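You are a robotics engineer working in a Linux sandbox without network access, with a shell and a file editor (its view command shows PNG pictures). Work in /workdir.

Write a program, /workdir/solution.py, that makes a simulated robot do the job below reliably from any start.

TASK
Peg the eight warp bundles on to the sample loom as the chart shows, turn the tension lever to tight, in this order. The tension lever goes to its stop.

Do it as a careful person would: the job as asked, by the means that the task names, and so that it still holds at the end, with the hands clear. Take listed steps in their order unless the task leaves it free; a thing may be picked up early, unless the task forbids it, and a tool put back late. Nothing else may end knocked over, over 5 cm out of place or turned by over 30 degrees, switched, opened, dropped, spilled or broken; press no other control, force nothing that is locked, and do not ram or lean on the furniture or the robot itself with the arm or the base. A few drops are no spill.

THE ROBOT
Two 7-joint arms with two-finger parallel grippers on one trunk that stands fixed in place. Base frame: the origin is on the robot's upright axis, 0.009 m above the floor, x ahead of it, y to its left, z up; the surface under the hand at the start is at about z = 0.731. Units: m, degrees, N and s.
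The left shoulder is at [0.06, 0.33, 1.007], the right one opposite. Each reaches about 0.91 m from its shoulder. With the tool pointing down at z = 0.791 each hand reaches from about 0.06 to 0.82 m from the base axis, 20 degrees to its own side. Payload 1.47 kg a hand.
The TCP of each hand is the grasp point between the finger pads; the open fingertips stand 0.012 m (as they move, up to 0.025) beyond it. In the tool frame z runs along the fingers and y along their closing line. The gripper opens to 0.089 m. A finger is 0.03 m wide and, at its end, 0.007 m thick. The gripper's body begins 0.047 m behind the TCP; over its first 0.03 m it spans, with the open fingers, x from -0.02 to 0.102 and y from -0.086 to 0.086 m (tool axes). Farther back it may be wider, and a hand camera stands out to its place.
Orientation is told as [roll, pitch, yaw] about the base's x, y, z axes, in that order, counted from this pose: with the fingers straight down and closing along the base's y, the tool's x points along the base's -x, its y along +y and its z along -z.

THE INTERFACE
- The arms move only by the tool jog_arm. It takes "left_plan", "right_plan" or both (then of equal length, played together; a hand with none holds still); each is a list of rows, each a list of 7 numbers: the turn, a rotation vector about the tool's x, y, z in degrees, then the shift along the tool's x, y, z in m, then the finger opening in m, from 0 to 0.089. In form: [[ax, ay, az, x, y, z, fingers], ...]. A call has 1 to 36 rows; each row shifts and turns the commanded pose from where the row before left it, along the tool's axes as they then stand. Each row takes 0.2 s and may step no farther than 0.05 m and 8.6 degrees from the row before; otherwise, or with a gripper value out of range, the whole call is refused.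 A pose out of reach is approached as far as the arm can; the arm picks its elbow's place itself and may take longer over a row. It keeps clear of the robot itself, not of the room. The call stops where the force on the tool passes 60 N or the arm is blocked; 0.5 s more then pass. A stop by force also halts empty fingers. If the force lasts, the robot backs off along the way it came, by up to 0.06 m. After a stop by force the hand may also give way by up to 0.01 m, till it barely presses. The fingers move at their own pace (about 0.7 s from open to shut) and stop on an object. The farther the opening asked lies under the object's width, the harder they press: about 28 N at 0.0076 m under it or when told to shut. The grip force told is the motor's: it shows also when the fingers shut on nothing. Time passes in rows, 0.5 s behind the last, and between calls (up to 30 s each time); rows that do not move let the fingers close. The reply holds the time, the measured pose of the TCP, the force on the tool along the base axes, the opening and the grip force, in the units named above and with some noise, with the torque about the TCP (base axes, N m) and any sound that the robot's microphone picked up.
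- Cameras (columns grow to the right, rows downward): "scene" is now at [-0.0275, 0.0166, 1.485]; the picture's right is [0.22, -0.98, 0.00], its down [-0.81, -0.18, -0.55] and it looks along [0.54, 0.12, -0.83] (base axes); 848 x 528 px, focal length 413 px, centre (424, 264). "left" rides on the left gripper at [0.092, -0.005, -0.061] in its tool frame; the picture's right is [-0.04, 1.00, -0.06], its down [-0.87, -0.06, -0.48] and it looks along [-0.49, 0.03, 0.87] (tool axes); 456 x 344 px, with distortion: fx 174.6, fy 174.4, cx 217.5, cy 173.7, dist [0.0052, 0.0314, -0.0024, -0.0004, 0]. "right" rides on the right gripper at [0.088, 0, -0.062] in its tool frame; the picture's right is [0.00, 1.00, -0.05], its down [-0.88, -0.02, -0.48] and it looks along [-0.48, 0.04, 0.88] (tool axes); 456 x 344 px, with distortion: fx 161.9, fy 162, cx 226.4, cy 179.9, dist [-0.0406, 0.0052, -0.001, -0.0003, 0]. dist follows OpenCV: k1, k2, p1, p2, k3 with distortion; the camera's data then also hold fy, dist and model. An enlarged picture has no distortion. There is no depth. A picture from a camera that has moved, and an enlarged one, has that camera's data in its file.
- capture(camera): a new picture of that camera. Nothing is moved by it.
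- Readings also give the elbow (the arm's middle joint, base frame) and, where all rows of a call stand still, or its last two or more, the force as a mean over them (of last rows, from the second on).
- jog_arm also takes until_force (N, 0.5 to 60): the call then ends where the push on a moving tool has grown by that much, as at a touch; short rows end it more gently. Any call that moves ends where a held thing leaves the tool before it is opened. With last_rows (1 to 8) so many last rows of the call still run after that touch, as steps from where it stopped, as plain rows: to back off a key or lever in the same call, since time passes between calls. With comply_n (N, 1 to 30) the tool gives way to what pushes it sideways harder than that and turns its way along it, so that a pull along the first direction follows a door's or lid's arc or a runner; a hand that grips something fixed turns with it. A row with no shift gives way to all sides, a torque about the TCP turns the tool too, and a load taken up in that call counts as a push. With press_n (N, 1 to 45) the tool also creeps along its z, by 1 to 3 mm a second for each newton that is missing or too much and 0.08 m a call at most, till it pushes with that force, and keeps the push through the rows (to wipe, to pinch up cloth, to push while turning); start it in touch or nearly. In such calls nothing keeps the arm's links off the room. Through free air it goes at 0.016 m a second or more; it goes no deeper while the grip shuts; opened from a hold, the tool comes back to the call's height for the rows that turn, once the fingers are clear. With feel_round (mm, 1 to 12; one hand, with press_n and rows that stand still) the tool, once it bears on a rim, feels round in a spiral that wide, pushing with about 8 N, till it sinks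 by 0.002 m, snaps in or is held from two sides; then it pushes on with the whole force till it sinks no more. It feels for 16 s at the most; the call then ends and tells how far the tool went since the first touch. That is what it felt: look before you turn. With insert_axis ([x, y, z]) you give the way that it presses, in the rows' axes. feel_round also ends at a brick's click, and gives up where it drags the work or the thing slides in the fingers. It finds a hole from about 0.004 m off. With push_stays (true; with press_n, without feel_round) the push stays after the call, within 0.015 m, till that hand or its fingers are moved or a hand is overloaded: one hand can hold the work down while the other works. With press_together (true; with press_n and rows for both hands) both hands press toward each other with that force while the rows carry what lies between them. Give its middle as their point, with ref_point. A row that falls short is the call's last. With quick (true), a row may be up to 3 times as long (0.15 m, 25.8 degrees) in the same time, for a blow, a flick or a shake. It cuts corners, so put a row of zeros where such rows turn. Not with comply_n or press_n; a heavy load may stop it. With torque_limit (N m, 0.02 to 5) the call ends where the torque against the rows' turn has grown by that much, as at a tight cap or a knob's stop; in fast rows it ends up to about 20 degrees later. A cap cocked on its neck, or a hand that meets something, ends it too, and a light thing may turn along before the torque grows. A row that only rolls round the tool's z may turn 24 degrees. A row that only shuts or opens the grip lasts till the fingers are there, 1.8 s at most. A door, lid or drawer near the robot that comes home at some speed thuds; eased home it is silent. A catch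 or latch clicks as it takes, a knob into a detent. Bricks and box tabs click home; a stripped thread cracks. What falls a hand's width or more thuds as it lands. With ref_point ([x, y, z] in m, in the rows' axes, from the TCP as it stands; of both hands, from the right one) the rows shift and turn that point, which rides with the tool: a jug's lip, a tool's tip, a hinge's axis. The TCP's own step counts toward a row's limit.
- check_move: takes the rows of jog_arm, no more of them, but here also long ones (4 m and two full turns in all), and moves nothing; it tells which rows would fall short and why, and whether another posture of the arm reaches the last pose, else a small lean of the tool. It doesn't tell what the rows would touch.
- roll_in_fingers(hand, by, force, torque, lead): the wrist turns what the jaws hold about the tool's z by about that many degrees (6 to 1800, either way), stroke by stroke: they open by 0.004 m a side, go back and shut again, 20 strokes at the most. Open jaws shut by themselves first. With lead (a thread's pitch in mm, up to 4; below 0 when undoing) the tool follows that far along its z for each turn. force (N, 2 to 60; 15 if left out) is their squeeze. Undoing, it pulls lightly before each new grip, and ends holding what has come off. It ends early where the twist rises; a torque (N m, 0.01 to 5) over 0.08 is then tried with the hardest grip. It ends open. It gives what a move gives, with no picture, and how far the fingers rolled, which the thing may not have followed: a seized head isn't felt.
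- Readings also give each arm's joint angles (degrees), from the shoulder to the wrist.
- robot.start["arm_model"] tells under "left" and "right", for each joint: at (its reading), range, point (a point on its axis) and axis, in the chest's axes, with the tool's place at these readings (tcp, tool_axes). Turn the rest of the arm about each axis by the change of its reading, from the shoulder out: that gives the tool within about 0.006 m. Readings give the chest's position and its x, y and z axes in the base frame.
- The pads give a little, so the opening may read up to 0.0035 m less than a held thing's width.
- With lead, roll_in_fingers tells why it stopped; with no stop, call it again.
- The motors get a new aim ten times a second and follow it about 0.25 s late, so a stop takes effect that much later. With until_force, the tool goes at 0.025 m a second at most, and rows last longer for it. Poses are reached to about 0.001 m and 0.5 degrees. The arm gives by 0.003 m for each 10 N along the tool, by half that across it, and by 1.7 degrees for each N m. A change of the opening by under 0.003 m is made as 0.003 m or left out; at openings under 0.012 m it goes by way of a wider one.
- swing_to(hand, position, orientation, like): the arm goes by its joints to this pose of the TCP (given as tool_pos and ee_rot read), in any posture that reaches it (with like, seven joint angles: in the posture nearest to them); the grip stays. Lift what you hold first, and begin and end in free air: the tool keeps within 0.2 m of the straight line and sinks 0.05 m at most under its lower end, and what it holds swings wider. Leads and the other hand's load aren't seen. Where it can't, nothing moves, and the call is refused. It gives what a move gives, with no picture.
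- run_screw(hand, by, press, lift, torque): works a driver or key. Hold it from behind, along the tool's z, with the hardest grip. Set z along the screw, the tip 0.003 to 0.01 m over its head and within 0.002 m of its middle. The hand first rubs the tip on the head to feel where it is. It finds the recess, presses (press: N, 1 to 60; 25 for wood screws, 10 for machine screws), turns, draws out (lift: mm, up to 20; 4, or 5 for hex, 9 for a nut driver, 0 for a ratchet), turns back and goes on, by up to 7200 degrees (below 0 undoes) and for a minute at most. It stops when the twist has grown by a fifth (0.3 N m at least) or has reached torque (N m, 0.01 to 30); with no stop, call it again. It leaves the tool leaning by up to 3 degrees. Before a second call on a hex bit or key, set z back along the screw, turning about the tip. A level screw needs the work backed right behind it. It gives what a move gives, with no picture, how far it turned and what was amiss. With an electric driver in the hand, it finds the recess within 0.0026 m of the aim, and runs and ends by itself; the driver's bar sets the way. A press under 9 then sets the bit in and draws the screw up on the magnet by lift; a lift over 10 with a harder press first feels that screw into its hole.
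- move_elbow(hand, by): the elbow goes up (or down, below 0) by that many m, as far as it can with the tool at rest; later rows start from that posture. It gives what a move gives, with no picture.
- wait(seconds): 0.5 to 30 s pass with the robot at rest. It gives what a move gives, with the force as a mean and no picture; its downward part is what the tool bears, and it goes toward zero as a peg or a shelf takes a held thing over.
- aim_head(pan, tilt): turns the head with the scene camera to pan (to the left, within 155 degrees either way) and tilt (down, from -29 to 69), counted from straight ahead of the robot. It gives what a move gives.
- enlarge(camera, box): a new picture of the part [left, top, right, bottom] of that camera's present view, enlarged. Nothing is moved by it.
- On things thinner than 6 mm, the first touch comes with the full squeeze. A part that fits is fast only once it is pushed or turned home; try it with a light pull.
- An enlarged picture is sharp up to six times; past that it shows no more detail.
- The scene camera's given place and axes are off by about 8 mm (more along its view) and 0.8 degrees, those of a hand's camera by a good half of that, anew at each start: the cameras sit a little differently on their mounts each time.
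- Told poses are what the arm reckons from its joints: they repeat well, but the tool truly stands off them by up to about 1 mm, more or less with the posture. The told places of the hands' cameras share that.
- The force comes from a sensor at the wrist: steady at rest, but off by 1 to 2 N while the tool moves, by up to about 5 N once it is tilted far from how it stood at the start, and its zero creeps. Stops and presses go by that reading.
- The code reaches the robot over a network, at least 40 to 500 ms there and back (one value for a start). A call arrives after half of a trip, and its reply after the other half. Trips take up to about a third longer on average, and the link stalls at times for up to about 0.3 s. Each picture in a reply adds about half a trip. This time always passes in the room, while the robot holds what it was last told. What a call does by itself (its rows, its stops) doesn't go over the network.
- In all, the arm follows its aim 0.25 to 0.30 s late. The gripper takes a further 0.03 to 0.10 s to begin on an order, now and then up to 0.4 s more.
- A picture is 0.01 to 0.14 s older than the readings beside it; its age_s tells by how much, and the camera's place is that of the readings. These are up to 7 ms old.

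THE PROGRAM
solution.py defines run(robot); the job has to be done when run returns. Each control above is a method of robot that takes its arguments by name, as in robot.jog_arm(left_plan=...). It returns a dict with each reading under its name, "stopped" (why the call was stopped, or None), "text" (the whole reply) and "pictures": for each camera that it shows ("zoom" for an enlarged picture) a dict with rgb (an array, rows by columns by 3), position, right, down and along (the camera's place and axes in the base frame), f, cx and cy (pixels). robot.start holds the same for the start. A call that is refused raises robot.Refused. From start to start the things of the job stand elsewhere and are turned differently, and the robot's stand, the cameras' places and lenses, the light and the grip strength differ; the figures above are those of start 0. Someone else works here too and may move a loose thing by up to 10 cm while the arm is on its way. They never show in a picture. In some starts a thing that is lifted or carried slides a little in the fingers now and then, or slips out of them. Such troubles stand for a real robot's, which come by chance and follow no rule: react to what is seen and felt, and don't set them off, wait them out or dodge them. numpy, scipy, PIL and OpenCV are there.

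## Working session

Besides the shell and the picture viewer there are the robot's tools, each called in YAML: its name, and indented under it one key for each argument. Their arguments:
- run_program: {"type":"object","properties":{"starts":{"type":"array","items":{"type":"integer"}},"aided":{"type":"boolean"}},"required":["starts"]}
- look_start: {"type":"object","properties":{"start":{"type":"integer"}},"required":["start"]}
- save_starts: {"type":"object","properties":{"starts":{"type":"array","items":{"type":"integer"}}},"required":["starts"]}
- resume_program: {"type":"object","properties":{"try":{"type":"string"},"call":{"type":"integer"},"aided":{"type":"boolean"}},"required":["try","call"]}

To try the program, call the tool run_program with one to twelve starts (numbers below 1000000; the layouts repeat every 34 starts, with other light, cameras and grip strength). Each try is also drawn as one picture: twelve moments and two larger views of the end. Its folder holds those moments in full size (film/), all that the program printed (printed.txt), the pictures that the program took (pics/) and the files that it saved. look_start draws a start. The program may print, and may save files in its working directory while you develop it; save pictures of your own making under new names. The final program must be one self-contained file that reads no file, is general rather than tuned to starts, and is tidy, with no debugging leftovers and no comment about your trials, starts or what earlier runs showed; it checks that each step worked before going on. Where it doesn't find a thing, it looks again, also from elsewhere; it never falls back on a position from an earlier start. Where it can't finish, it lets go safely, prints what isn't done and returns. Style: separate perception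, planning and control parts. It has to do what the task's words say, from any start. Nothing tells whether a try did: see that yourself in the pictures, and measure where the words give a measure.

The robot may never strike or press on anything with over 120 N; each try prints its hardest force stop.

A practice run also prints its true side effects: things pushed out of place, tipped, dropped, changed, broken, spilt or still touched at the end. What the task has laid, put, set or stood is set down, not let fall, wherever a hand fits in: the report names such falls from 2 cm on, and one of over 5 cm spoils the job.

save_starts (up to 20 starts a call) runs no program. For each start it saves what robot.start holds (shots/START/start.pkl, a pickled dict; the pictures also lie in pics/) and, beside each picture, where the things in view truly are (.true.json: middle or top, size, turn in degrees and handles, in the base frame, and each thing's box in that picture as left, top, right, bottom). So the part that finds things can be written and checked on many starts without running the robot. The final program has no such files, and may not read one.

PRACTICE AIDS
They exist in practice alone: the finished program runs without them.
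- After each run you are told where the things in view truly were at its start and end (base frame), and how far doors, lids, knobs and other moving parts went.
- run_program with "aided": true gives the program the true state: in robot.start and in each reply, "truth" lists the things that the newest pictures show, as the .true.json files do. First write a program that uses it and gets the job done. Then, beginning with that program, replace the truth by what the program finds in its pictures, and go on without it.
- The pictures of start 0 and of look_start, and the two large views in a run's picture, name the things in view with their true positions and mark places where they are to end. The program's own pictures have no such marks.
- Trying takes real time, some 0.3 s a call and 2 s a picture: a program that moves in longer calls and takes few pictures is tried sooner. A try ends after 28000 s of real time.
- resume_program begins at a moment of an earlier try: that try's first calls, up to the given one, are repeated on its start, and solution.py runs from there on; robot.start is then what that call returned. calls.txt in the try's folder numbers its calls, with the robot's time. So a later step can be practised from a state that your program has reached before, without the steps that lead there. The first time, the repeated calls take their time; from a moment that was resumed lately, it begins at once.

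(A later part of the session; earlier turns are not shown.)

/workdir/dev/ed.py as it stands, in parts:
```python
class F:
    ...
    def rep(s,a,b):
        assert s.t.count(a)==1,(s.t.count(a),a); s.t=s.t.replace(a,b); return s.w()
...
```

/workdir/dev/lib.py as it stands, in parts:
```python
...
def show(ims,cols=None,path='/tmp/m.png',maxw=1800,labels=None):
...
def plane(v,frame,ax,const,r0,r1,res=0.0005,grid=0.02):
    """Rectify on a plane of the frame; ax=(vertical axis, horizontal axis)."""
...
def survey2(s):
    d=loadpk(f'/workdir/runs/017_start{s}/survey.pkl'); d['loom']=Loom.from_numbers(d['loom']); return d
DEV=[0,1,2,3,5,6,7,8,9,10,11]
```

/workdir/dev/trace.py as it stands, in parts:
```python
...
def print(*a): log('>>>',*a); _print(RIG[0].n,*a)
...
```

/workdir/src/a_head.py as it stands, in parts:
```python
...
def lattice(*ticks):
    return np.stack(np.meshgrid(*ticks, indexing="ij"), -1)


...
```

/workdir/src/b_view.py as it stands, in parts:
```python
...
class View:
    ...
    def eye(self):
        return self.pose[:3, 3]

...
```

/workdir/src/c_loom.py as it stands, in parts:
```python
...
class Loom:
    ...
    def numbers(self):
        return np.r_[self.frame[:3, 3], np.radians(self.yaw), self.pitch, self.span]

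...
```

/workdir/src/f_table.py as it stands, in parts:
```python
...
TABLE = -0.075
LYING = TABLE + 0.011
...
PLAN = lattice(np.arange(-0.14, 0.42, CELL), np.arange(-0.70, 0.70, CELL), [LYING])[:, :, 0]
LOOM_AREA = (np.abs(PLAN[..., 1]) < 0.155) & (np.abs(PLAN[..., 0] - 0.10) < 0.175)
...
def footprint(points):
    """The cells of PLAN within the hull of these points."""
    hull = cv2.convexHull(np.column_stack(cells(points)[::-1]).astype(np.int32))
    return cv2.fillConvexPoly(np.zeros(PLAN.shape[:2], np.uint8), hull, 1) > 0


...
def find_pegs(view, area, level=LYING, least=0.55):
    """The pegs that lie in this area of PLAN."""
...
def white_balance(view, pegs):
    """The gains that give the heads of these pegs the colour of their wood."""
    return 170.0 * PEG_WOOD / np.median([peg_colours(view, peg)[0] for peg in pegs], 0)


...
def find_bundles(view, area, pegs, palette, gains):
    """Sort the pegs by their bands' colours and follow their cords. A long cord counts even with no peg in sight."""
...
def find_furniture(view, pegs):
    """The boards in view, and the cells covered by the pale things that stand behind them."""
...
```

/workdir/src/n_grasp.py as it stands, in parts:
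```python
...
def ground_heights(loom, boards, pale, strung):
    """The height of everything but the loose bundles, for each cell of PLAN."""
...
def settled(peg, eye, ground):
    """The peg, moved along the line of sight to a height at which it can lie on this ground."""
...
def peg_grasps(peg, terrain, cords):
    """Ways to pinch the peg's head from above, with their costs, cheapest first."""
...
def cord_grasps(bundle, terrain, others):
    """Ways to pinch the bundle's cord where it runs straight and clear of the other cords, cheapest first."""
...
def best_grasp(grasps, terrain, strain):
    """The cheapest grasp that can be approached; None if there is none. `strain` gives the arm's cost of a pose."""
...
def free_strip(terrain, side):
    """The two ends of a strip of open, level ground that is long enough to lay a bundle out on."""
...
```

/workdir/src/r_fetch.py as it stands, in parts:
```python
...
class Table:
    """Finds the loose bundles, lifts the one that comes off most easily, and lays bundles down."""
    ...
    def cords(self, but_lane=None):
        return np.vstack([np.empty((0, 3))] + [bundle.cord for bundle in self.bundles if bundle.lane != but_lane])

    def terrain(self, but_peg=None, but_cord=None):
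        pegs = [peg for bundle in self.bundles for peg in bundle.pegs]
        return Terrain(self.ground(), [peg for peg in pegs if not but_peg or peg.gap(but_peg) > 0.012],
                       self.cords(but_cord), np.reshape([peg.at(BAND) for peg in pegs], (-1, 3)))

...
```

```bash
cd /workdir && cat src/n_grasp.py src/o_poses.py; cat dev/trace.py dev/lg.sh dev/sh.py dev/ed.py build.sh
```

```text
# ======================================================================================
# Planning: taking a peg off the table (all in the loom's frame)
# ======================================================================================

FINGERTIP = 0.0245
PICK_OPENING = 0.026
APPROACH = 0.09

# From x, to x, from y, to y, top: base, apron bar, back bar, raddle, label plate, lever.
LOOM_BLOCKS = ((-0.067, 0.270, -0.150, 0.150, -0.065), (-0.067, 0.016, -0.138, 0.138, 0.0),
               (0.212, 0.255, -0.138, 0.138, 0.0), (0.108, 0.122, -0.128, 0.128, 0.022),
               (-0.067, 0.060, -0.205, -0.150, -0.065), (-0.066, 0.020, -0.173, -0.138, 0.065))


@dataclass
class Grasp:
    """A pinch on a peg's head or, without a peg, on a cord."""
    pose: np.ndarray
    peg: Peg | None
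    cost: float

    @property
    def place(self):
        return self.peg.at(HEAD_MIDDLE) if self.peg else apply(self.pose, FINGERTIP * Z)


def block(x0, x1, y0, y1, top):
    x, y, _ = np.moveaxis(PLAN, -1, 0)
    return np.where((x > x0) & (x < x1) & (y > y0) & (y < y1), top, TABLE)


def ground_heights(loom, boards, pale, strung):
    """The height of everything but the loose bundles, for each cell of PLAN."""
    walls = np.interp(PLAN[..., 0], [0.025, 0.07, 0.16, 0.195], [0.008, -0.03, -0.03, 0.008])
    layers = [block(*numbers) for numbers in LOOM_BLOCKS] + [block(-0.067, 0.27, y, y + 0.012, walls) for y in (-0.139, 0.127)]
    for frame, half in boards:
        inset = half - np.abs(apply(inverse(frame), PLAN)[..., :2])
        layers.append(TABLE + (inset.min(-1) > 0.0) * np.where(inset[..., 0] < 0.029, 0.021, 0.006))
    behind = ndimage.distance_transform_edt(np.maximum.accumulate(grown(pale, 0.02), 0)) * CELL
    layers.append(TABLE + np.clip(4.0 * (behind - 0.018), 0.0, 0.3))
    for _, y, _ in loom.local(loom.holes[APRON, list(strung)]):
        layers.append(block(-PEG_RADIUS, loom.span + PEG_RADIUS, y - PEG_RADIUS, y + PEG_RADIUS, -HEAD_END))
    return np.max(layers, 0).astype(np.float32)


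def gripper_points(opening):
    """Points, in tool axes, on the ends of the fingers and on the rest of the hand."""
    w, both = opening / 2, np.array([[-1.0], [1.0]])
    ends = [lattice(np.linspace(-0.015, 0.015, 7), (both * (w + np.array(ys))).ravel(), [z])
            for ys, z in (([0.0, 0.007], FINGERTIP), ([0.014], 0.0165))]
    rest = [lattice([-0.018, 0.0, 0.018], [-w - y, w + y], [z])
            for y, z in ((0.014, 0.0), (0.014, -0.015), (0.02, -0.022), (0.027, -0.029), (0.039, -0.033), (0.051, -0.037),
                         (0.051, -0.06))]
    rest += [lattice(np.linspace(-0.03, 0.105, 10), np.linspace(-0.052, 0.052, 8), [-0.047]),
             lattice([-0.05, 0.03, 0.11], [-0.055, 0.055], [-0.09, -0.15, -0.25])]
    return [np.vstack([part.reshape(-1, 3) for part in parts]) for parts in (ends, rest)]


class Terrain:
    """What the gripper has to keep clear of: the ground, pegs, and cords, which rise toward their pegs and over edges."""

    def __init__(self, ground, pegs, cords, bands):
        heights, gives_way = ground.copy(), 0.002
        to_band = norm(cords[:, None, :2] - bands[:, :2]).min(1, initial=1.0)
        heights[cells(cords)] = cv2.dilate(ground, disc(6))[cells(cords)] + np.interp(to_band, [0.01, 0.04], [0.009, 0.004])
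        for peg in pegs:
            for along in np.arange(HEAD_END, PIN_TIP - gives_way, CELL / 2):
                radius = PEG_RADIUS if along < 0.0 else PIN_RADIUS
                across = np.linspace(-1.0, 1.0, 35) * (radius - gives_way)
                where = cells(peg.at(along) + np.outer(across, unit(np.cross(peg.axis, Z))))
                heights[where] = np.maximum(heights[where], peg.at(along)[2] + np.sqrt(radius ** 2 - across ** 2))
        self.tight, self.safe, self.wide = (cv2.dilate(heights, disc(margin / CELL)) for margin in (0.001, 0.003, 0.008))

    def clearance(self, poses, opening, tight=False):
        """How far the gripper could sink from each of these poses."""
        poses, gaps = np.reshape(poses, (-1, 4, 4)), []
        ends, rest = gripper_points(opening)
        for points, heights, margin in ((ends, self.tight if tight else self.safe, 0.0015), (rest, self.wide, 0.006)):
            placed = points @ poses[:, :3, :3].transpose(0, 2, 1) + poses[:, None, :3, 3]
            gaps.append(np.min(placed[..., 2] - heights[cells(placed)], 1) - margin)
        return np.minimum(*gaps)


def settled(peg, eye, ground):
    """The peg, moved along the line of sight to a height at which it can lie on this ground."""
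    middle = peg.at(HEAD_MIDDLE)
    floors = ground[cells(peg.at(HEAD_FOOT - 0.003) + 0.003 * np.array([X, -X, Y, -Y]))] + PEG_RADIUS
    floor = floors[np.abs(floors + 0.001 - middle[2]).argmin()]
    height = floor if middle[2] < floor + 0.007 else middle[2]
    return peg.moved(pose_of((middle - eye) * (height - middle[2]) / (middle[2] - eye[2])))


def peg_grasps(peg, terrain, cords):
    """Ways to pinch the peg's head from above, with their costs, cheapest first."""
    angles = lattice([0, 180], [0, -15, 15, -30, 30], [0, -10, 10, -20, 20, -32, 32], [0, -7, 7, -14, 14]).reshape(-1, 4)
    axes = Rotation.from_euler("ZYX", np.column_stack([heading(peg.axis) + angles[:, 0] + angles[:, 1], angles[:, 2:]]),
                               degrees=True).as_matrix() @ FINGERS_DOWN
    places = lattice(HEAD_MIDDLE + np.array([-0.016, -0.013, -0.009, -0.005, 0.0, 0.006, 0.012]), [0.0, -0.003, 0.003]).reshape(-1, 2)
    which, where = lattice(range(len(angles)), range(len(places))).reshape(-1, 2).T
    (_, yaw, pitch, roll), (along, aside) = angles[which].T, places[where].T
    poses = np.tile(np.eye(4), (len(which), 1, 1))
    poses[:, :3, :3] = axes[which]
    poses[:, :3, 3] = peg.at(along) + np.outer(aside, unit(np.cross(peg.axis, Z))) - 0.014 * poses[:, :3, 2]
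    poses[:, 2, 3] -= np.minimum(terrain.clearance(poses, PICK_OPENING, tight=True), 0.0)

    def in_tool(points):
        return np.moveaxis((points - poses[:, None, :3, 3]) @ poses[:, :3, :3], -1, 0)

    x, _, z = in_tool(peg.at(np.arange(HEAD_END + 0.002, HEAD_FOOT, 0.001)))
    hold = np.mean((np.abs(x) < 0.014) * np.clip((FINGERTIP - 0.0005 - z) / 0.006, 0.0, 1.0), 1)
    x, y, _ = in_tool(cords[norm((cords - peg.at(HEAD_MIDDLE))[:, :2]) < 0.035][::2])
    pinched = np.sum((np.abs(x) < 0.016) & (np.abs(y) > 0.006) & (np.abs(y) < PICK_OPENING / 2 + 0.006), 1)
    cramped = terrain.clearance(poses, PICK_OPENING) < -0.002
    costs = (5.0 * (1.0 - hold) ** 2 + np.minimum(pinched / 50.0, 2.5) + 0.7 * cramped + (yaw / 35.0) ** 2
             + (pitch / 50.0) ** 2 + (roll / 22.0) ** 2 + (aside / 0.006) ** 2 + ((along + 0.026) / 0.025) ** 2)
    return [Grasp(poses[k], peg, costs[k]) for k in np.argsort(costs) if hold[k] > 0.2]


def cord_grasps(bundle, terrain, others):
    """Ways to pinch the bundle's cord where it runs straight and clear of the other cords, cheapest first."""
    grasps, cord = [], bundle.cord
    for point in cord[::12]:
        near = cord[norm(cord - point) < 0.01]
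        spreads, directions = np.linalg.eigh((near - point).T @ (near - point) / len(near))
        if len(near) < 50 or spreads[-1] < 0.005 ** 2:
            continue
        middle = near.mean(0)
        if any(norm(peg.at(BAND) - middle) < 0.035 for peg in bundle.pegs):
            continue
        middle[2] = terrain.tight[cells(middle)] + FINGERTIP + 0.0015
        for along, yaw in itertools.product((directions[:, -1], -directions[:, -1]), (0, -25, 25)):
            pose = pose_of(middle, axes_from(-Z, turn(Z, yaw) @ along))
            own, foreign = (np.sum(np.abs(apply(inverse(pose), points)[:, :2]).max(1) < 0.023) for points in (cord, others))
            if not foreign and terrain.clearance(pose, PICK_OPENING) > -0.0005 and terrain.clearance(pose, 0.004) > -0.0005:
                grasps.append(Grasp(pose, None, 2.0 + 0.4 * max(own / len(near), 2.4) + (yaw / 50.0) ** 2))
    return sorted(grasps, key=lambda grasp: grasp.cost)


def best_grasp(grasps, terrain, strain):
    """The cheapest grasp that can be approached; None if there is none. `strain` gives the arm's cost of a pose."""
    best, tried = None, set()
    for grasp in grasps:
        if best is not None and grasp.cost > best.cost or len(tried) > 60:
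            break
        way = [grasp.pose @ pose_of(-back * Z) for back in np.arange(0.01, APPROACH + 0.01, 0.01)]
        if grasp.pose[:3, :3].tobytes() in tried or terrain.clearance(way, PICK_OPENING, tight=True).min() < 0.0:
            continue
        tried.add(grasp.pose[:3, :3].tobytes())
        grasp.cost += max(strain(grasp.pose), strain(way[-1]))
        if grasp.cost < (np.inf if best is None else best.cost):
            best = grasp
    return best


def lift_path(grasp, bundle, terrain):
    """Poses that peel the bundle off the table toward its far end, so that it drags as little as may be."""
    start = grasp.pose @ pose_of(-APPROACH * Z)
    ends = [peg.at(BAND) for peg in bundle.pegs] if len(bundle.pegs) > 1 else [grasp.pose[:3, 3], *bundle.cord]
    far = max(ends, key=lambda end: norm(end - grasp.pose[:3, 3])) if grasp.peg else grasp.pose[:3, 3]
    over = at_height(pose_of(far, start[:3, :3]), LYING + 0.20)
    path = [blend(start, over, share) for share in np.linspace(0.25, 1.0, 4)]
    path = [shifted(pose, np.clip(0.02 - terrain.clearance(pose, PICK_OPENING)[0], 0.0, 0.08) * Z) for pose in path]
    return [start, *path, at_height(over, LYING + 0.31)]


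def free_strip(terrain, side):
    """The two ends of a strip of open, level ground that is long enough to lay a bundle out on."""
    level = cv2.morphologyEx(terrain.tight, cv2.MORPH_GRADIENT, disc(1)) < 0.002
    allowed = block(-0.08, 0.33, *sorted([0.2 * side, 0.62 * side]), 0.0) == 0.0
    room, run = np.minimum(ndimage.distance_transform_edt(allowed & level) * CELL, 0.05), int(0.28 / CELL)
    sums = np.cumsum(room, 0)
    score = 2.0 * (sums[run:] - sums[:-run]) / run + np.minimum(room[run:], room[:-run])
    i, j = np.unravel_index(blur(score, 8.0).argmax(), score.shape)
    return [np.r_[PLAN[row, j, :2], terrain.tight[row, j]] for row in (i + run, i)]


# ======================================================================================
# Planning: a bundle between two hands, and the lever
# ======================================================================================

CORD_LENGTH = 0.236
HELD = Peg(np.array([-0.0105, 0.0, 0.039]), turn(Y, -20.0) @ Z)   # in tool axes: a peg held ready for its hole


def inward(side, elevation, roll):
    """Tool axes that point toward the other hand's side; the camera is on top at roll 0 and below at -180."""
    return turn(X, -side * elevation) @ axes_from(-side * Y, Z) @ turn(Z, side * roll)


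def attitude(side, pose):
    """The elevation and roll of a tool that points inward."""
    elevation = heading([-side * pose[1, 2], pose[2, 2]])
    roll = side * heading(inward(side, elevation, 0.0).T @ pose[:3, 0])
    return np.array([elevation, wrap(roll + 90.0) - 90.0])


def bringing(held_point, place, axes):
    """The tool pose with these axes that has a point of what it holds at this place."""
    return pose_of(place - axes @ held_point, axes)


def is_ready(held):
    """Whether a peg held like this can be pressed into its hole."""
    off = held.at(HEAD_MIDDLE) - HELD.at(HEAD_MIDDLE)
    return angle_between(held.axis, HELD.axis) < 19.0 and abs(off[0]) < 0.007 and -0.007 < off[2] < 0.009


def station_top(loom, hands):
    """Where a bundle is held up for its pegs to be caught: beside the loom, with room for an arm below it."""
    x, y, z = loom.point(0.09, -0.28, 0.69)
    for top in np.linspace([max(x, 0.45), max(y, -0.14), z], [0.45, -0.05, z], 9):
        if all(hand.kinematics.ease(bringing([0.03, 0.0, 0.015], top, inward(hand.side, 0.0, -180.0))) > 15.0 for hand in hands):
            break
    return top


def within_reach(kinematics, pose):
    """The pose, with the tool leaning outward as far as the arm needs to reach it."""
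    hinge = np.cross(pose[:3, 3] - kinematics.shoulder, Z)
    choices = [pose_of(pose[:3, 3], turn(hinge, lean) @ pose[:3, :3]) for lean in range(0, 70, 6)]
    return next((choice for choice in choices if kinematics.ease(choice) > 12.0), pose)


def passing_path(side, pose, held, place, final_attitude, bulge):
    """Poses that take a held peg's cord end to this place, bowing out to the hand's own side."""
    band, first = held.at(BAND), attitude(side, pose)
    start = apply(pose, band)
    return [bringing(band, start + share * (place - start) + side * bulge * np.sin(np.pi * share) * Y,
                     inward(side, *(first + share * (final_attitude - first)))) for share in np.linspace(0.125, 1.0, 8)]


def catching_pose(side, peg):
    elevation = np.clip(heading([-side * peg.axis[1], peg.axis[2]]) - 20.0, 56.0, 77.0)
    return bringing(HELD.at(HEAD_MIDDLE), peg.at(HEAD_MIDDLE), inward(side, elevation, -180.0))


@dataclass
class Socket:
    """A hole, and the yaw with which a hand comes to it."""
    hole: np.ndarray
    yaw: float

    def pose(self, side, held, offset):
        """The tool pose that has the held peg upright, with its tip so far from the hole's mouth."""
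        axes = turn(Z, self.yaw) @ inward(side, -70.0, 0.0)
        pin = axes @ held.axis
        return bringing(held.at(PIN_TIP), self.hole + offset, turn(np.cross(pin, -Z), angle_between(pin, -Z)) @ axes)


def share_out(hands, loom, lane):
    """For each hand its socket in this lane, such that both arms are at ease."""
    def best(hand, bar):
        sockets = {lean: Socket(loom.holes[bar, lane], loom.yaw + hand.side * lean) for lean in (0, 10, 20, 30)}
        return max(((min(hand.kinematics.ease(socket.pose(hand.side, hand.held, 0.08 * Z)), 30.0) - lean / 2, socket)
                    for lean, socket in sockets.items()), key=lambda choice: choice[0])

    plans = [[best(hand, bar) for hand, bar in zip(hands, bars)] for bars in ((BACK, APRON), (APRON, BACK))]
    plan = max(plans, key=lambda choices: min(ease for ease, _ in choices))
    return {hand: socket for hand, (_, socket) in zip(hands, plan)}


def lever_pose(loom, angle, back=0.0):
    """The tool pose that holds the lever's knob end-on."""
    return loom.frame @ pose_of(LEVER_PIVOT, turn(Y, angle)) @ pose_of((KNOB_MIDDLE + 0.006 + back) * Z, FINGERS_DOWN)




# ---- development tracing ----
import pickle, time, functools, traceback
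np.set_printoptions(precision=4, suppress=True, linewidth=200)
RIG=[None]; OUT=[]
_print=print; TROUBLES=[]
def log(*a):
    with open('log.txt','a') as f: _print(f"[{getattr(RIG[0],'n',0)} t={RIG[0].readings['t']:.0f}]",*a,file=f)
def print(*a): log('>>>',*a); _print(RIG[0].n,*a)
def pk(o):
    if isinstance(o,View): return dict(view=1,rgb=np.clip(o.rgb,0,255).astype(np.uint8),pose=o.pose,f=o.f,centre=o.centre)
    if isinstance(o,(list,tuple)): return [pk(x) for x in o]
    if isinstance(o,dict): return {k:pk(x) for k,x in o.items()}
    return o
def keep(tag,o): pickle.dump(pk(o),open(f"d_{RIG[0].n:04d}_{tag}.pkl",'wb'))
def hook(owner,name,after=None,before=None):
    g=globals(); f=g[name] if owner is None else getattr(owner,name)
    def w(*a,**k):
        if before: before(*a,**k)
        r=f(*a,**k)
        if after: after(r,*a,**k)
        return r
    g.__setitem__(name,w) if owner is None else setattr(owner,name,w)
import sys
def who(n=3):
    f=sys._getframe(n)
    while f.f_code.co_name in ('w','move','grip','carry','<lambda>','<genexpr>','move_over','swing'): f=f.f_back
    return f.f_code.co_name
def _call(r,rig,control,**k):
    RIG[0]=rig; rig.n=getattr(rig,'n',0)+1
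    h=[l for l in r['text'].split('\n') if l.startswith('heard')]
    if r.get('stopped') or h: log('  !',who(),control,r.get('stopped'),h,[(x.width,x.force) for x in rig.hands])
hook(Rig,'call',_call)
def _at(hand,reply,loaded=False):
    if not loaded and not reply['stopped'] and not hand.is_at(hand.aim): log('  ! astray',who(),hand.name,hand.pose[:3,3]-hand.aim[:3,3],rotvec(hand.aim[:3,:3].T@hand.pose[:3,:3]),hand.joints,reply['text'][:200].replace('\n','|'))
hook(Hand,'arrived',before=_at)
def _seek(r,view,guesses,*a):
    log('  seek',who(),round(r[1],2),r[0].seat,r[0].axis.round(2),'gap',round(r[0].gap(guesses[0])*1000,1)); keep('peg_'+who(),[view,r[0].seat,r[0].axis,r[1]])
hook(None,'seek_peg',_seek)
def _fb(r,view,area,pegs,pal,gains): log('survey',{b.lane:(len(b.pegs),b.under or '') for b in r}); keep('survey',[view,[(p.seat,p.axis) for p in pegs],pal,gains])
hook(None,'find_bundles',_fb)
hook(Table,'choose',lambda r,t:log('CHOOSE',r[0].name,'lane',r[2].lane,'peg' if r[1].peg else 'CORD',round(r[1].cost,2),r[1].pose[:3,3],r[1].pose[:3,2].round(2)))
hook(Table,'pinch',lambda r,t,h,*a:log('pinched',h.width,round(r.cost,2),h.held and h.held.at(HEAD_MIDDLE),h.force))
hook(Table,'lay_down',lambda r,t,h:log('laid down',t.loom.local(h.pose[:3,3])))
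hook(Station,'catch',lambda r,s,h:log('catch',h.name,h.width,'length',round(s.length,3),h.joints.round()))
hook(Station,'let_hang',lambda r,s,h:log('let_hang',h.name,h.width))
hook(Station,'inspect',lambda r,s:log('inspect',r,[h.held and (round(angle_between(h.held.axis,HELD.axis)),((h.held.at(HEAD_MIDDLE)-HELD.at(HEAD_MIDDLE))*1000).round(1)) for h in s.rig.hands]))
hook(None,'share_out',lambda r,hands,loom,lane:log('LANE',lane,[(h.name,loom.local(s.hole)[0].round(2),round(s.yaw-loom.yaw)) for h,s in r.items()]))
hook(None,'enter',lambda r,h,s,f:log('enter',h.name,r,((apply(h.pose,h.held.at(PIN_TIP))-s.hole)*1000).round(1),h.force-f))
hook(None,'standing_gap',lambda r,h,s:log('gap',h.name,r and round(r*1000,1)))
def _look(r,h,*a):
    w=who()
    if w in ('bring_over','standing_gap'): keep('view_'+w,[r,h.pose,h.held and [h.held.seat,h.held.axis],a[0]])
hook(Hand,'look',_look)
def _ch(r,v,g):
    if who()=='bring_over': log('hole',None if r is None else ((r-g)*1000).round(1))
hook(None,'centre_hole',_ch)
PUSH=[]
hook(None,'clicked',lambda r,rig:PUSH.append([h.force.round().astype(int).tolist() for h in rig.hands]))
hook(None,'push_home',lambda r,h,*a:log('push',h.name,r,[p[h.side<0] for p in PUSH][-4:],len(PUSH)),lambda *a:PUSH.clear())
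hook(None,'lever_angle',lambda r,v:(log('lever',r),keep('lever',v)))
hook(None,'pull_lever',lambda r,*a:log('stop at',r))
hook(None,'measure_loom',lambda r,rig,l:(log('loom',r.numbers()),keep('loom',[r.numbers(),[h.correction for h in rig.hands]])))
#!/bin/bash
# compact log
f=$1/log.txt; [ -f $f ] || f=$1/printed.txt
sed -e 's/the force on the tool changed by as much as was asked; the commanded pose now lies on the row.s line, as far along as the tool got/FORCE/; s/; the commanded pose is now the measured one//; s/jog_arm //; s/array//g; s/np.float64//g; s/stopped in //; s/  */ /g' $f
# usage: sh.py run_dir pattern [first last]  -> montage of saved peg fits
exec(open('/workdir/dev/lib.py').read())
if os.path.exists('/tmp/m.png'): os.remove('/tmp/m.png')
fs=sorted(glob.glob(f'{sys.argv[1]}/d_*{sys.argv[2]}*.pkl')); num=lambda f:int(os.path.basename(f)[2:6])
if len(sys.argv)>3: fs=[f for f in fs if any(int(r.split('-')[0])<=num(f)<=int(r.split('-')[-1]) for r in sys.argv[3:])]
ims=[];labs=[]; size=300 if len(fs)<=12 else 200
for f in fs[:54]:
    o=loadpk(f)
    if '_peg_' in f: ims.append(drawpeg(o[0],Peg(o[1],o[2]),size,0.022,False)); labs.append(f'{num(f)} {o[3]:.2f}')
    else:
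        v=o if isinstance(o,View) else o[0]; k=600/max(v.rgb.shape); ims.append(cv2.resize(v.rgb,None,fx=k,fy=k,interpolation=cv2.INTER_AREA)); labs.append(num(f))
show(ims,min(len(ims),1800//max(i.shape[1] for i in ims)),labels=labs)
class F:
    def __init__(s,n):
        import glob; s.p=glob.glob(f'/workdir/src/{n}_*.py')[0] if len(n)==1 else n; s.t=open(s.p).read()
    def rep(s,a,b):
        assert s.t.count(a)==1,(s.t.count(a),a); s.t=s.t.replace(a,b); return s.w()
    def span(s,a,b,new):
        i=s.t.index(a); j=s.t.index(b,i+1) if b else len(s.t); s.t=s.t[:i]+new+s.t[j:]; return s.w()
    def w(s): open(s.p,'w').write(s.t); return s
cd /workdir; cat src/[a-z]_*.py "$@" > solution.py; python3 -B -c "import solution"
```

```bash
cd /workdir && cat dev/lib.py | head -70; ls runs | tail -8; ls runs/018_start3 | head -30; ls runs/017_start0
```

```text
import glob, pickle, sys, os, time, json
for _f in sorted(glob.glob('/workdir/src/[a-z]_*.py')): exec(compile(open(_f).read(), _f, 'exec'))
from PIL import Image
np.set_printoptions(precision=4, suppress=True, linewidth=200)
def unpk(o):
    if isinstance(o,dict) and o.get('view')==1: return View(o['rgb'].astype(np.float32),o['pose'],o['f'],o['centre'])
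    if isinstance(o,list): return [unpk(x) for x in o]
    if isinstance(o,dict): return {k:unpk(x) for k,x in o.items()}
    return o
def loadpk(p): return unpk(pickle.load(open(p,'rb')))
def u8(a):
    a=np.clip(a,0,255).astype(np.uint8)
    return np.ascontiguousarray(np.repeat(a[...,None],3,2) if a.ndim==2 else a)
def show(ims,cols=None,path='/tmp/m.png',maxw=1800,labels=None):
    ims=[u8(i) for i in ims]; cols=cols or len(ims)
    h=max(i.shape[0] for i in ims); w=max(i.shape[1] for i in ims)
    W=np.zeros((h*((len(ims)+cols-1)//cols),w*cols,3),np.uint8)
    for k,i in enumerate(ims):
        if labels: cv2.putText(i,str(labels[k]),(2,14),0,0.5,(255,255,0),1)
        W[(k//cols)*h:(k//cols)*h+i.shape[0],(k%cols)*w:(k%cols)*w+i.shape[1]]=i
    im=Image.fromarray(W)
    if im.width>maxw: im=im.resize((maxw,int(im.height*maxw/im.width)),Image.LANCZOS)
    im.save(path)
def pic(path):
    d=json.load(open(path[:-4]+'.json')); d['rgb']=np.array(Image.open(path).convert('RGB')); return view_of(d)
def survey(s):
    """Survey of dev start s with corrected camera poses."""
    new=s in (4,6,7,8,10); d=loadpk(f'/workdir/runs/{"009" if new else "008"}_start{s}/survey.pkl')
    def fix(o,c):
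        if isinstance(o,View): o.pose=o.pose@c
        elif isinstance(o,list): [fix(x,c) for x in o]
    for k,v in d.items():
        if isinstance(k,tuple) and k[1] in ('left','right') and not new: fix(v,d['corr'][k[1]])
    for h in d['sight']: fix(d['sight'][h],d['corr'][h])
    d['loom']=Loom.from_numbers(d['loom']); return d
def plane(v,frame,ax,const,r0,r1,res=0.0005,grid=0.02):
    """Rectify on a plane of the frame; ax=(vertical axis, horizontal axis)."""
    a=np.arange(r0[1],r0[0],-res); b=np.arange(r1[0],r1[1],res); P=np.full((len(a),len(b),3),const,float)
    P[...,ax[0]]=a[:,None]; P[...,ax[1]]=b[None,:]; W=apply(frame,P); im=u8(v.colours(W)*v.shows(W)[...,None])
    for g in np.arange(-1,1,grid):
        i=int(round((r0[1]-g)/res)); j=int(round((g-r1[0])/res))
        if 0<=i<len(a): im[i,::4]=(0,255,255); cv2.putText(im,str(round(g*1000)),(0,i),0,0.35,(255,255,0),1)
        if 0<=j<len(b): im[::4,j]=(0,255,255); cv2.putText(im,str(round(g*1000)),(j,10),0,0.35,(255,255,0),1)
    return im
def drawpeg(v,pegs,size=450,margin=0.012,inner=True):
    pegs=pegs if isinstance(pegs,list) else [pegs]
    px=v.project(pegs[0].ends); c=px.mean(0); r=(0.026+margin)*v.f/((pegs[0].seat-v.eye)@v.pose[:3,2]); k=size/(2*r)
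    M=np.array([[k,0,size/2-k*c[0]],[0,k,size/2-k*c[1]]]); im=u8(cv2.warpAffine(v.rgb,M,(size,size),flags=cv2.INTER_CUBIC))
    for p,col in zip(pegs,[(0,255,0),(255,0,0),(0,128,255)]*9):
        for q in v.project(peg_edges(p,v.eye,inner)[0])@M[:,:2].T+M[:,2]: cv2.circle(im,tuple(int(x) for x in np.clip(np.round(q*4),-9999,9999)),4,col,-1,cv2.LINE_AA,2)
    return im
def survey2(s):
    d=loadpk(f'/workdir/runs/017_start{s}/survey.pkl'); d['loom']=Loom.from_numbers(d['loom']); return d
DEV=[0,1,2,3,5,6,7,8,9,10,11]
017_start5
017_start6
017_start7
017_start8
017_start9
018_start0
018_start2
018_start3
calls.txt
d_0024_loom.pkl
d_0034_survey.pkl
d_0041_survey.pkl
d_0045_peg_look_again.pkl
d_0058_survey.pkl
d_0065_survey.pkl
d_0069_peg_look_again.pkl
d_0108_survey.pkl
d_0115_survey.pkl
d_0119_peg_look_again.pkl
d_0129_peg_seek.pkl
d_0130_peg_seek.pkl
d_0131_peg_seek.pkl
d_0142_peg_seek.pkl
d_0143_peg_seek.pkl
d_0144_peg_seek.pkl
d_0151_peg_inspect.pkl
d_0152_peg_inspect.pkl
d_0197_survey.pkl
d_0200_peg_look_again.pkl
d_0217_survey.pkl
d_0224_survey.pkl
d_0228_peg_look_again.pkl
d_0266_survey.pkl
d_0273_survey.pkl
d_0277_peg_look_again.pkl
d_0286_peg_seek.pkl
d_0287_peg_seek.pkl
d_0288_peg_seek.pkl
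calls.txt
film
film.png
pics
printed.txt
solution.py
survey.pkl
```

```bash
cd /workdir && cat > dev/e_grasp.py <<'EOF'
exec(open('/workdir/dev/lib.py').read())
for s in [int(a) for a in sys.argv[1:]] or DEV:
    d=survey2(s); loom=d['loom']; pal=d['palette']
    boards={}; pale=np.zeros(PLAN.shape[:2],bool); B=[]
    for name,y in (('right',-.35),('left',.35)):
        v=d[name]; corners=lattice([.12-.27,.12+.27],[y-.27,y+.27],[LYING]).reshape(-1,3)
        area=footprint(corners)&~LOOM_AREA
        pegs=find_pegs(v,area); g=white_balance(v,pegs) if pegs else np.ones(3)
        b,p=find_furniture(v,pegs); pale|=p
        for f,sz in b: boards.setdefault(f[1,3]>0,(f,sz))
        ground=ground_heights(loom,boards.values(),pale,set())
        bs=find_bundles(v,area&~pale,pegs,pal,g)
        for x in bs: x.pegs=[settled(p,v.eye,ground) for p in x.pegs]
        B+=bs
    T=Table.__new__(Table); T.loom=loom; T.boards=boards; T.pale=pale; T.strung=set(); T.sightings={0:B}
    out=[]; t0=time.time()
    for b in B:
        o=[]
        for peg in [*b.pegs,None]:
            ter=T.terrain(but_peg=peg) if peg else T.terrain(but_cord=b.lane)
            gs=peg_grasps(peg,ter,T.cords()) if peg else cord_grasps(b,ter,T.cords(b.lane))
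            g=best_grasp(gs,ter,lambda p:0.0)
            o.append(f"{g.cost:.1f}" if g else '-')
        out.append(f"{b.lane}:{'/'.join(o)}({len(gs)}){b.under or ''}")
    print(s,' '.join(out),f'{time.time()-t0:.0f}s',[np.round(free_strip(T.terrain(),sd),2).tolist() for sd in (1,-1)],flush=True)
EOF
python3 dev/e_grasp.py
```

```text
0 6:-/-/-(0) 5:0.0/-/-(0) 3:0.2/0.6/3.0(203){1} 1:1.7/-/3.0(44){6} 2:0.9/2.0/3.0(58){0, 7} 7:1.6/2.5/3.0(92) 4:-/3.3/-(0) 0:2.7/1.2/3.0(257){7} 11s [[[0.26, 0.56, -0.08], [-0.02, 0.56, -0.08]], [[0.26, -0.54, -0.08], [-0.02, -0.54, -0.08]]]
1 3:0.2/3.0/3.3(6){5} 6:4.7/0.9/3.0(194) 1:0.0/-/3.0(130){3, 5} 5:4.6/-/3.0(55){1, 6} 7:3.2(5) 7:0.5/0.0/3.0(184) 0:0.2/1.8/3.0(134){4, 7} 4:0.0/1.3/3.0(71) 2:2.0/0.6/-(0) 10s [[[0.26, 0.54, -0.08], [-0.02, 0.54, -0.08]], [[0.26, -0.56, -0.08], [-0.02, -0.56, -0.08]]]
2 3:0.3/-/3.0(25) 5:0.8/3.7/3.0(172){6} 6:0.0/0.0/3.0(16) 1:-/5.3/3.0(204){5, 6} 2:0.0/0.3/3.0(166) 4:0.2/0.0/3.0(330) 7:0.0/-/3.0(152) 0:0.2/0.3/3.0(218) 11s [[[0.28, 0.57, -0.08], [-0.0, 0.57, -0.08]], [[0.26, -0.55, -0.08], [-0.02, -0.55, -0.08]]]
3 6:0.0/-/3.0(126) 1:0.0/0.0/3.0(276) 3:2.8/-/-(0) 5:6.3/0.9/3.0(134) 0:0.7/1.3/3.0(44) 7:1.8/0.9/3.0(204) 4:2.1/0.5/3.2(228) 2:0.8/0.0/3.0(145){0} 11s [[[0.26, 0.55, -0.08], [-0.02, 0.55, -0.08]], [[0.26, -0.56, -0.08], [-0.02, -0.56, -0.08]]]
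5 1:0.7/0.5/3.0(456) 5:0.0/0.0/3.0(370) 6:1.9/1.6/-(0) 3:-/-/3.6(16) 0:0.0/0.5/3.0(70) 7:0.0/0.0/3.0(30) 2:0.6/-/3.0(126){7} 4:1.3/0.0/3.0(154) 10s [[[0.26, 0.56, -0.08], [-0.02, 0.56, -0.08]], [[0.28, -0.57, -0.08], [0.0, -0.57, -0.08]]]
6 1:4.2/1.9/3.0(42) 5:0.0/5.7/3.0(138){1, 6} 3:1.3/1.7/3.0(256){5} 6:-/4.5/-(0) 0:0.0/0.8/3.0(72){4} 4:5.1/0.6/-(0) 2:0.5/3.4/3.0(292) 7:2.4/0.6/3.0(226) 10s [[[0.26, 0.51, -0.08], [-0.02, 0.51, -0.08]], [[0.27, -0.56, -0.08], [-0.01, -0.56, -0.08]]]
7 3:1.0/-/3.0(141) 6:0.9/2.9/3.0(181) 5:0.1/2.0/3.0(146){1} 1:3.6/0.4/3.0(298) 4:1.9/0.9/3.3(8) 2:2.4/3.3/3.2(12){7} 0:0.2/1.7/3.0(16){2, 7} 7:5.5/-/3.0(83) 10s [[[0.26, 0.55, -0.08], [-0.02, 0.55, -0.08]], [[0.27, -0.56, -0.08], [-0.01, -0.56, -0.08]]]
8 3:1.3/0.8/3.0(168) 1:-/1.9/3.0(184) 6:1.4/5.2/3.0(355) 5:0.8/-/3.0(62){1} 4:0.5/0.5/-(0){0, 2} 2:4.0/5.5/-(0){7} 7:0.9/2.6/3.0(42) 0:0.0/-/3.2(8) 10s [[[0.26, 0.51, -0.08], [-0.02, 0.51, -0.08]], [[0.26, -0.55, -0.08], [-0.02, -0.55, -0.08]]]
9 6:0.5/2.0/3.0(100){5} 5:-/0.0/3.0(38) 3:1.7/5.1/3.0(42){5} 1:0.2/0.2/3.0(139){3} 0:1.9/0.2/3.0(263) 2:0.1/3.4/3.0(175) 4:2.7/3.3/3.0(15){7} 7:2.1/-/3.0(191) 10s [[[0.26, 0.53, -0.08], [-0.02, 0.53, -0.08]], [[0.26, -0.54, -0.08], [-0.02, -0.54, -0.08]]]
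10 6:1.2/0.0/3.0(310){3} 3:2.9/-/3.0(94) 5:1.1/0.5/3.0(214) 1:2.1/0.0/3.0(267) 0:0.0/0.3/3.0(168){2} 7:1.2/-/3.0(135) 2:0.5/1.4/3.0(158){0, 7} 4:0.2/-/-(0) 11s [[[0.26, 0.57, -0.08], [-0.02, 0.57, -0.08]], [[0.27, -0.56, -0.08], [-0.01, -0.56, -0.08]]]
11 6:2.1/1.2/3.0(236) 3:0.0/-/3.0(246) 1:-/2.1/3.1(11) 5:-/3.0(48) 4:6.5/0.0/3.0(36) 0:0.0/-/3.0(199){4} 2:1.3/-(0) 7:4.0/3.1/-(0){4} 9s [[[0.26, 0.54, -0.08], [-0.02, 0.54, -0.08]], [[0.26, -0.56, -0.08], [-0.02, -0.56, -0.08]]]
```

```bash
cd /workdir && cat > /tmp/a.py <<'EOF'
exec(open('/workdir/dev/lib.py').read())
ims=[]
for s in (0,1,3,6,8,11):
    d=survey2(s)
    a=plane(d['left'],np.eye(4),(0,1),TABLE,(-.16,.45),(0.1,0.75),0.0015,0.1); b=plane(d['right'],np.eye(4),(0,1),TABLE,(-.16,.45),(-.75,-0.1),0.0015,0.1)
    ims.append(np.hstack([b,a])); print(s,d['loom'].numbers())
show(ims,2,labels=[0,1,3,6,8,11])
EOF
rm -f /tmp/m.png; python3 /tmp/a.py
```

```text
0 [0.4237 0.1718 0.8053 0.0078 0.03   0.2298]
1 [0.4008 0.1407 0.8061 0.1141 0.03   0.2297]
3 [0.4576 0.1322 0.8203 0.0769 0.03   0.2298]
6 [0.3392 0.1458 0.8167 0.0679 0.03   0.2295]
8 [0.3262 0.0918 0.8184 0.0974 0.03   0.2302]
11 [0.4512 0.1346 0.8072 0.0595 0.03   0.2297]
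```

View /tmp/m.png

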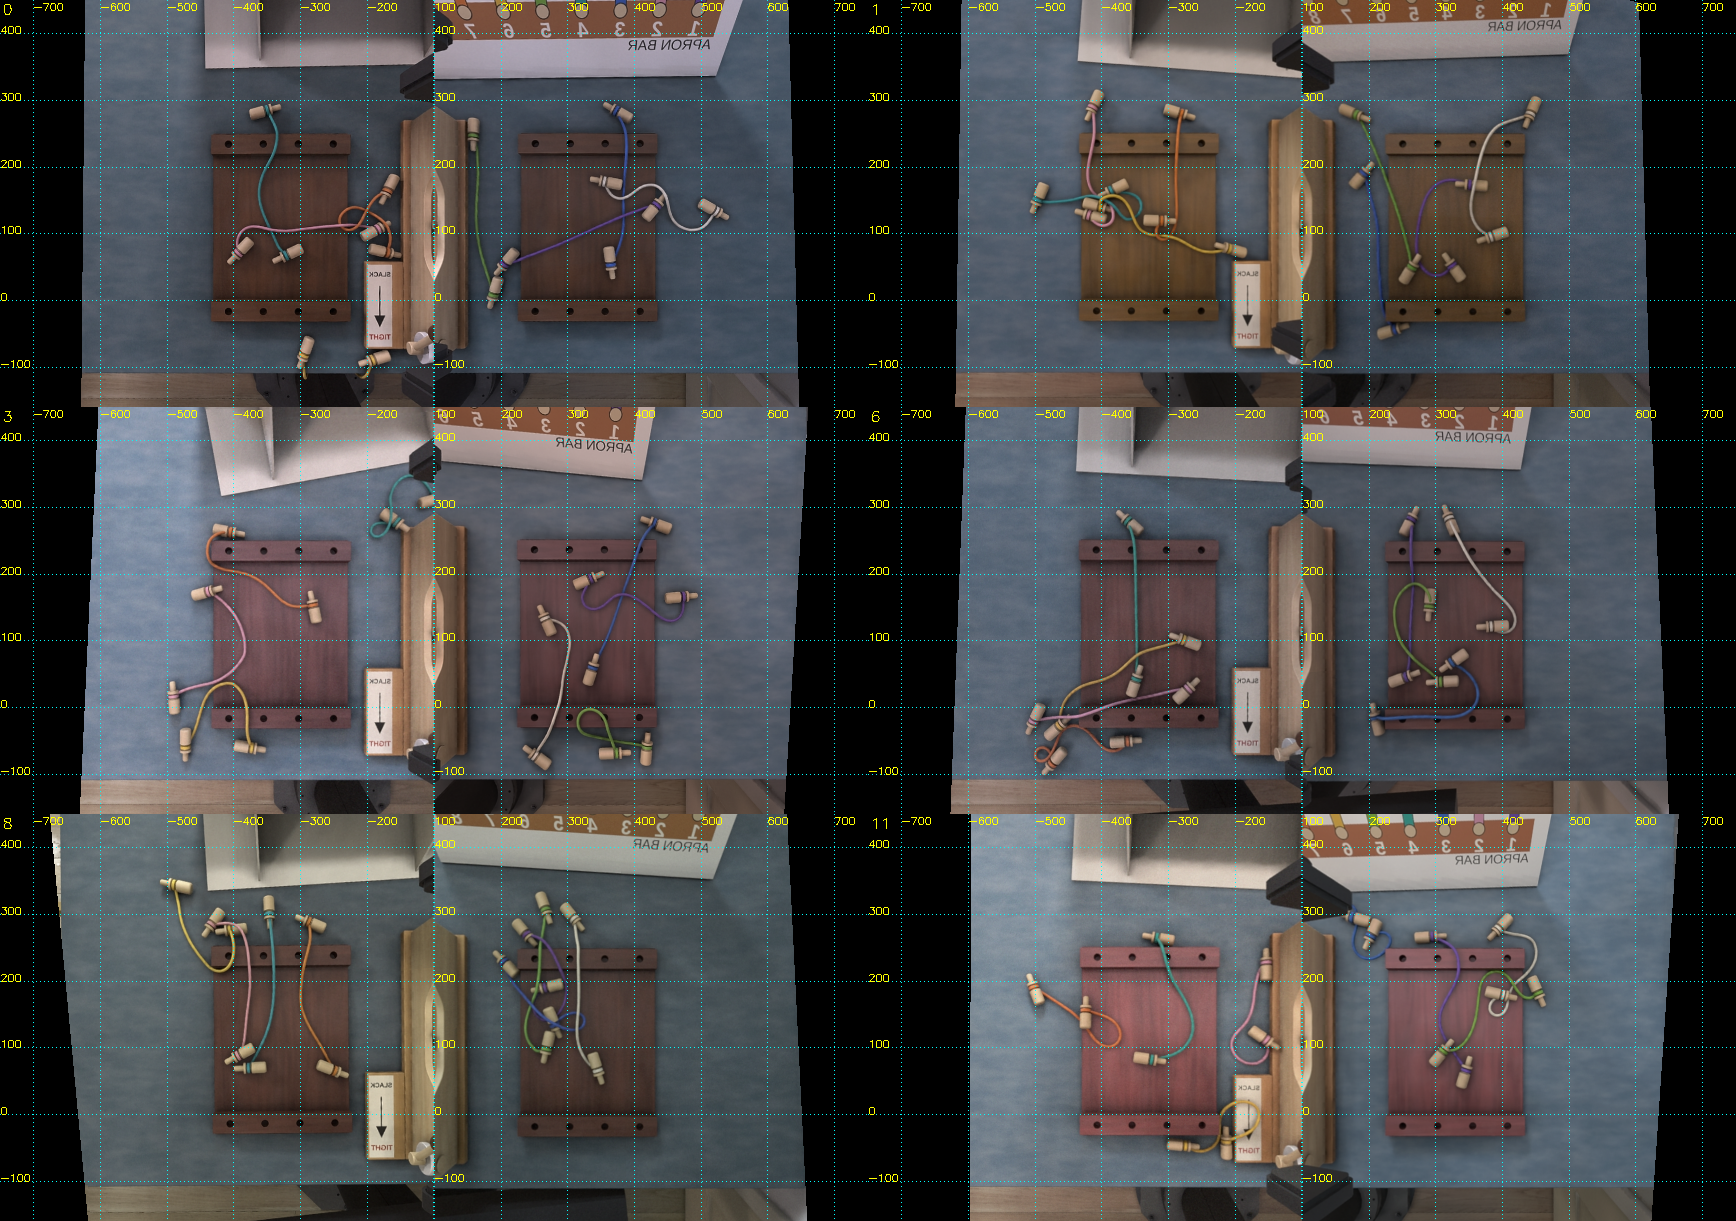

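```bash
cd /workdir && python3 - <<'EOF'
exec(open('dev/ed.py').read())
F('n').rep("sorted([0.2 * side, 0.62 * side])","sorted([0.2 * side, 0.56 * side])")
EOF
sh build.sh dev/trace.py
```

```text
(no output)
```

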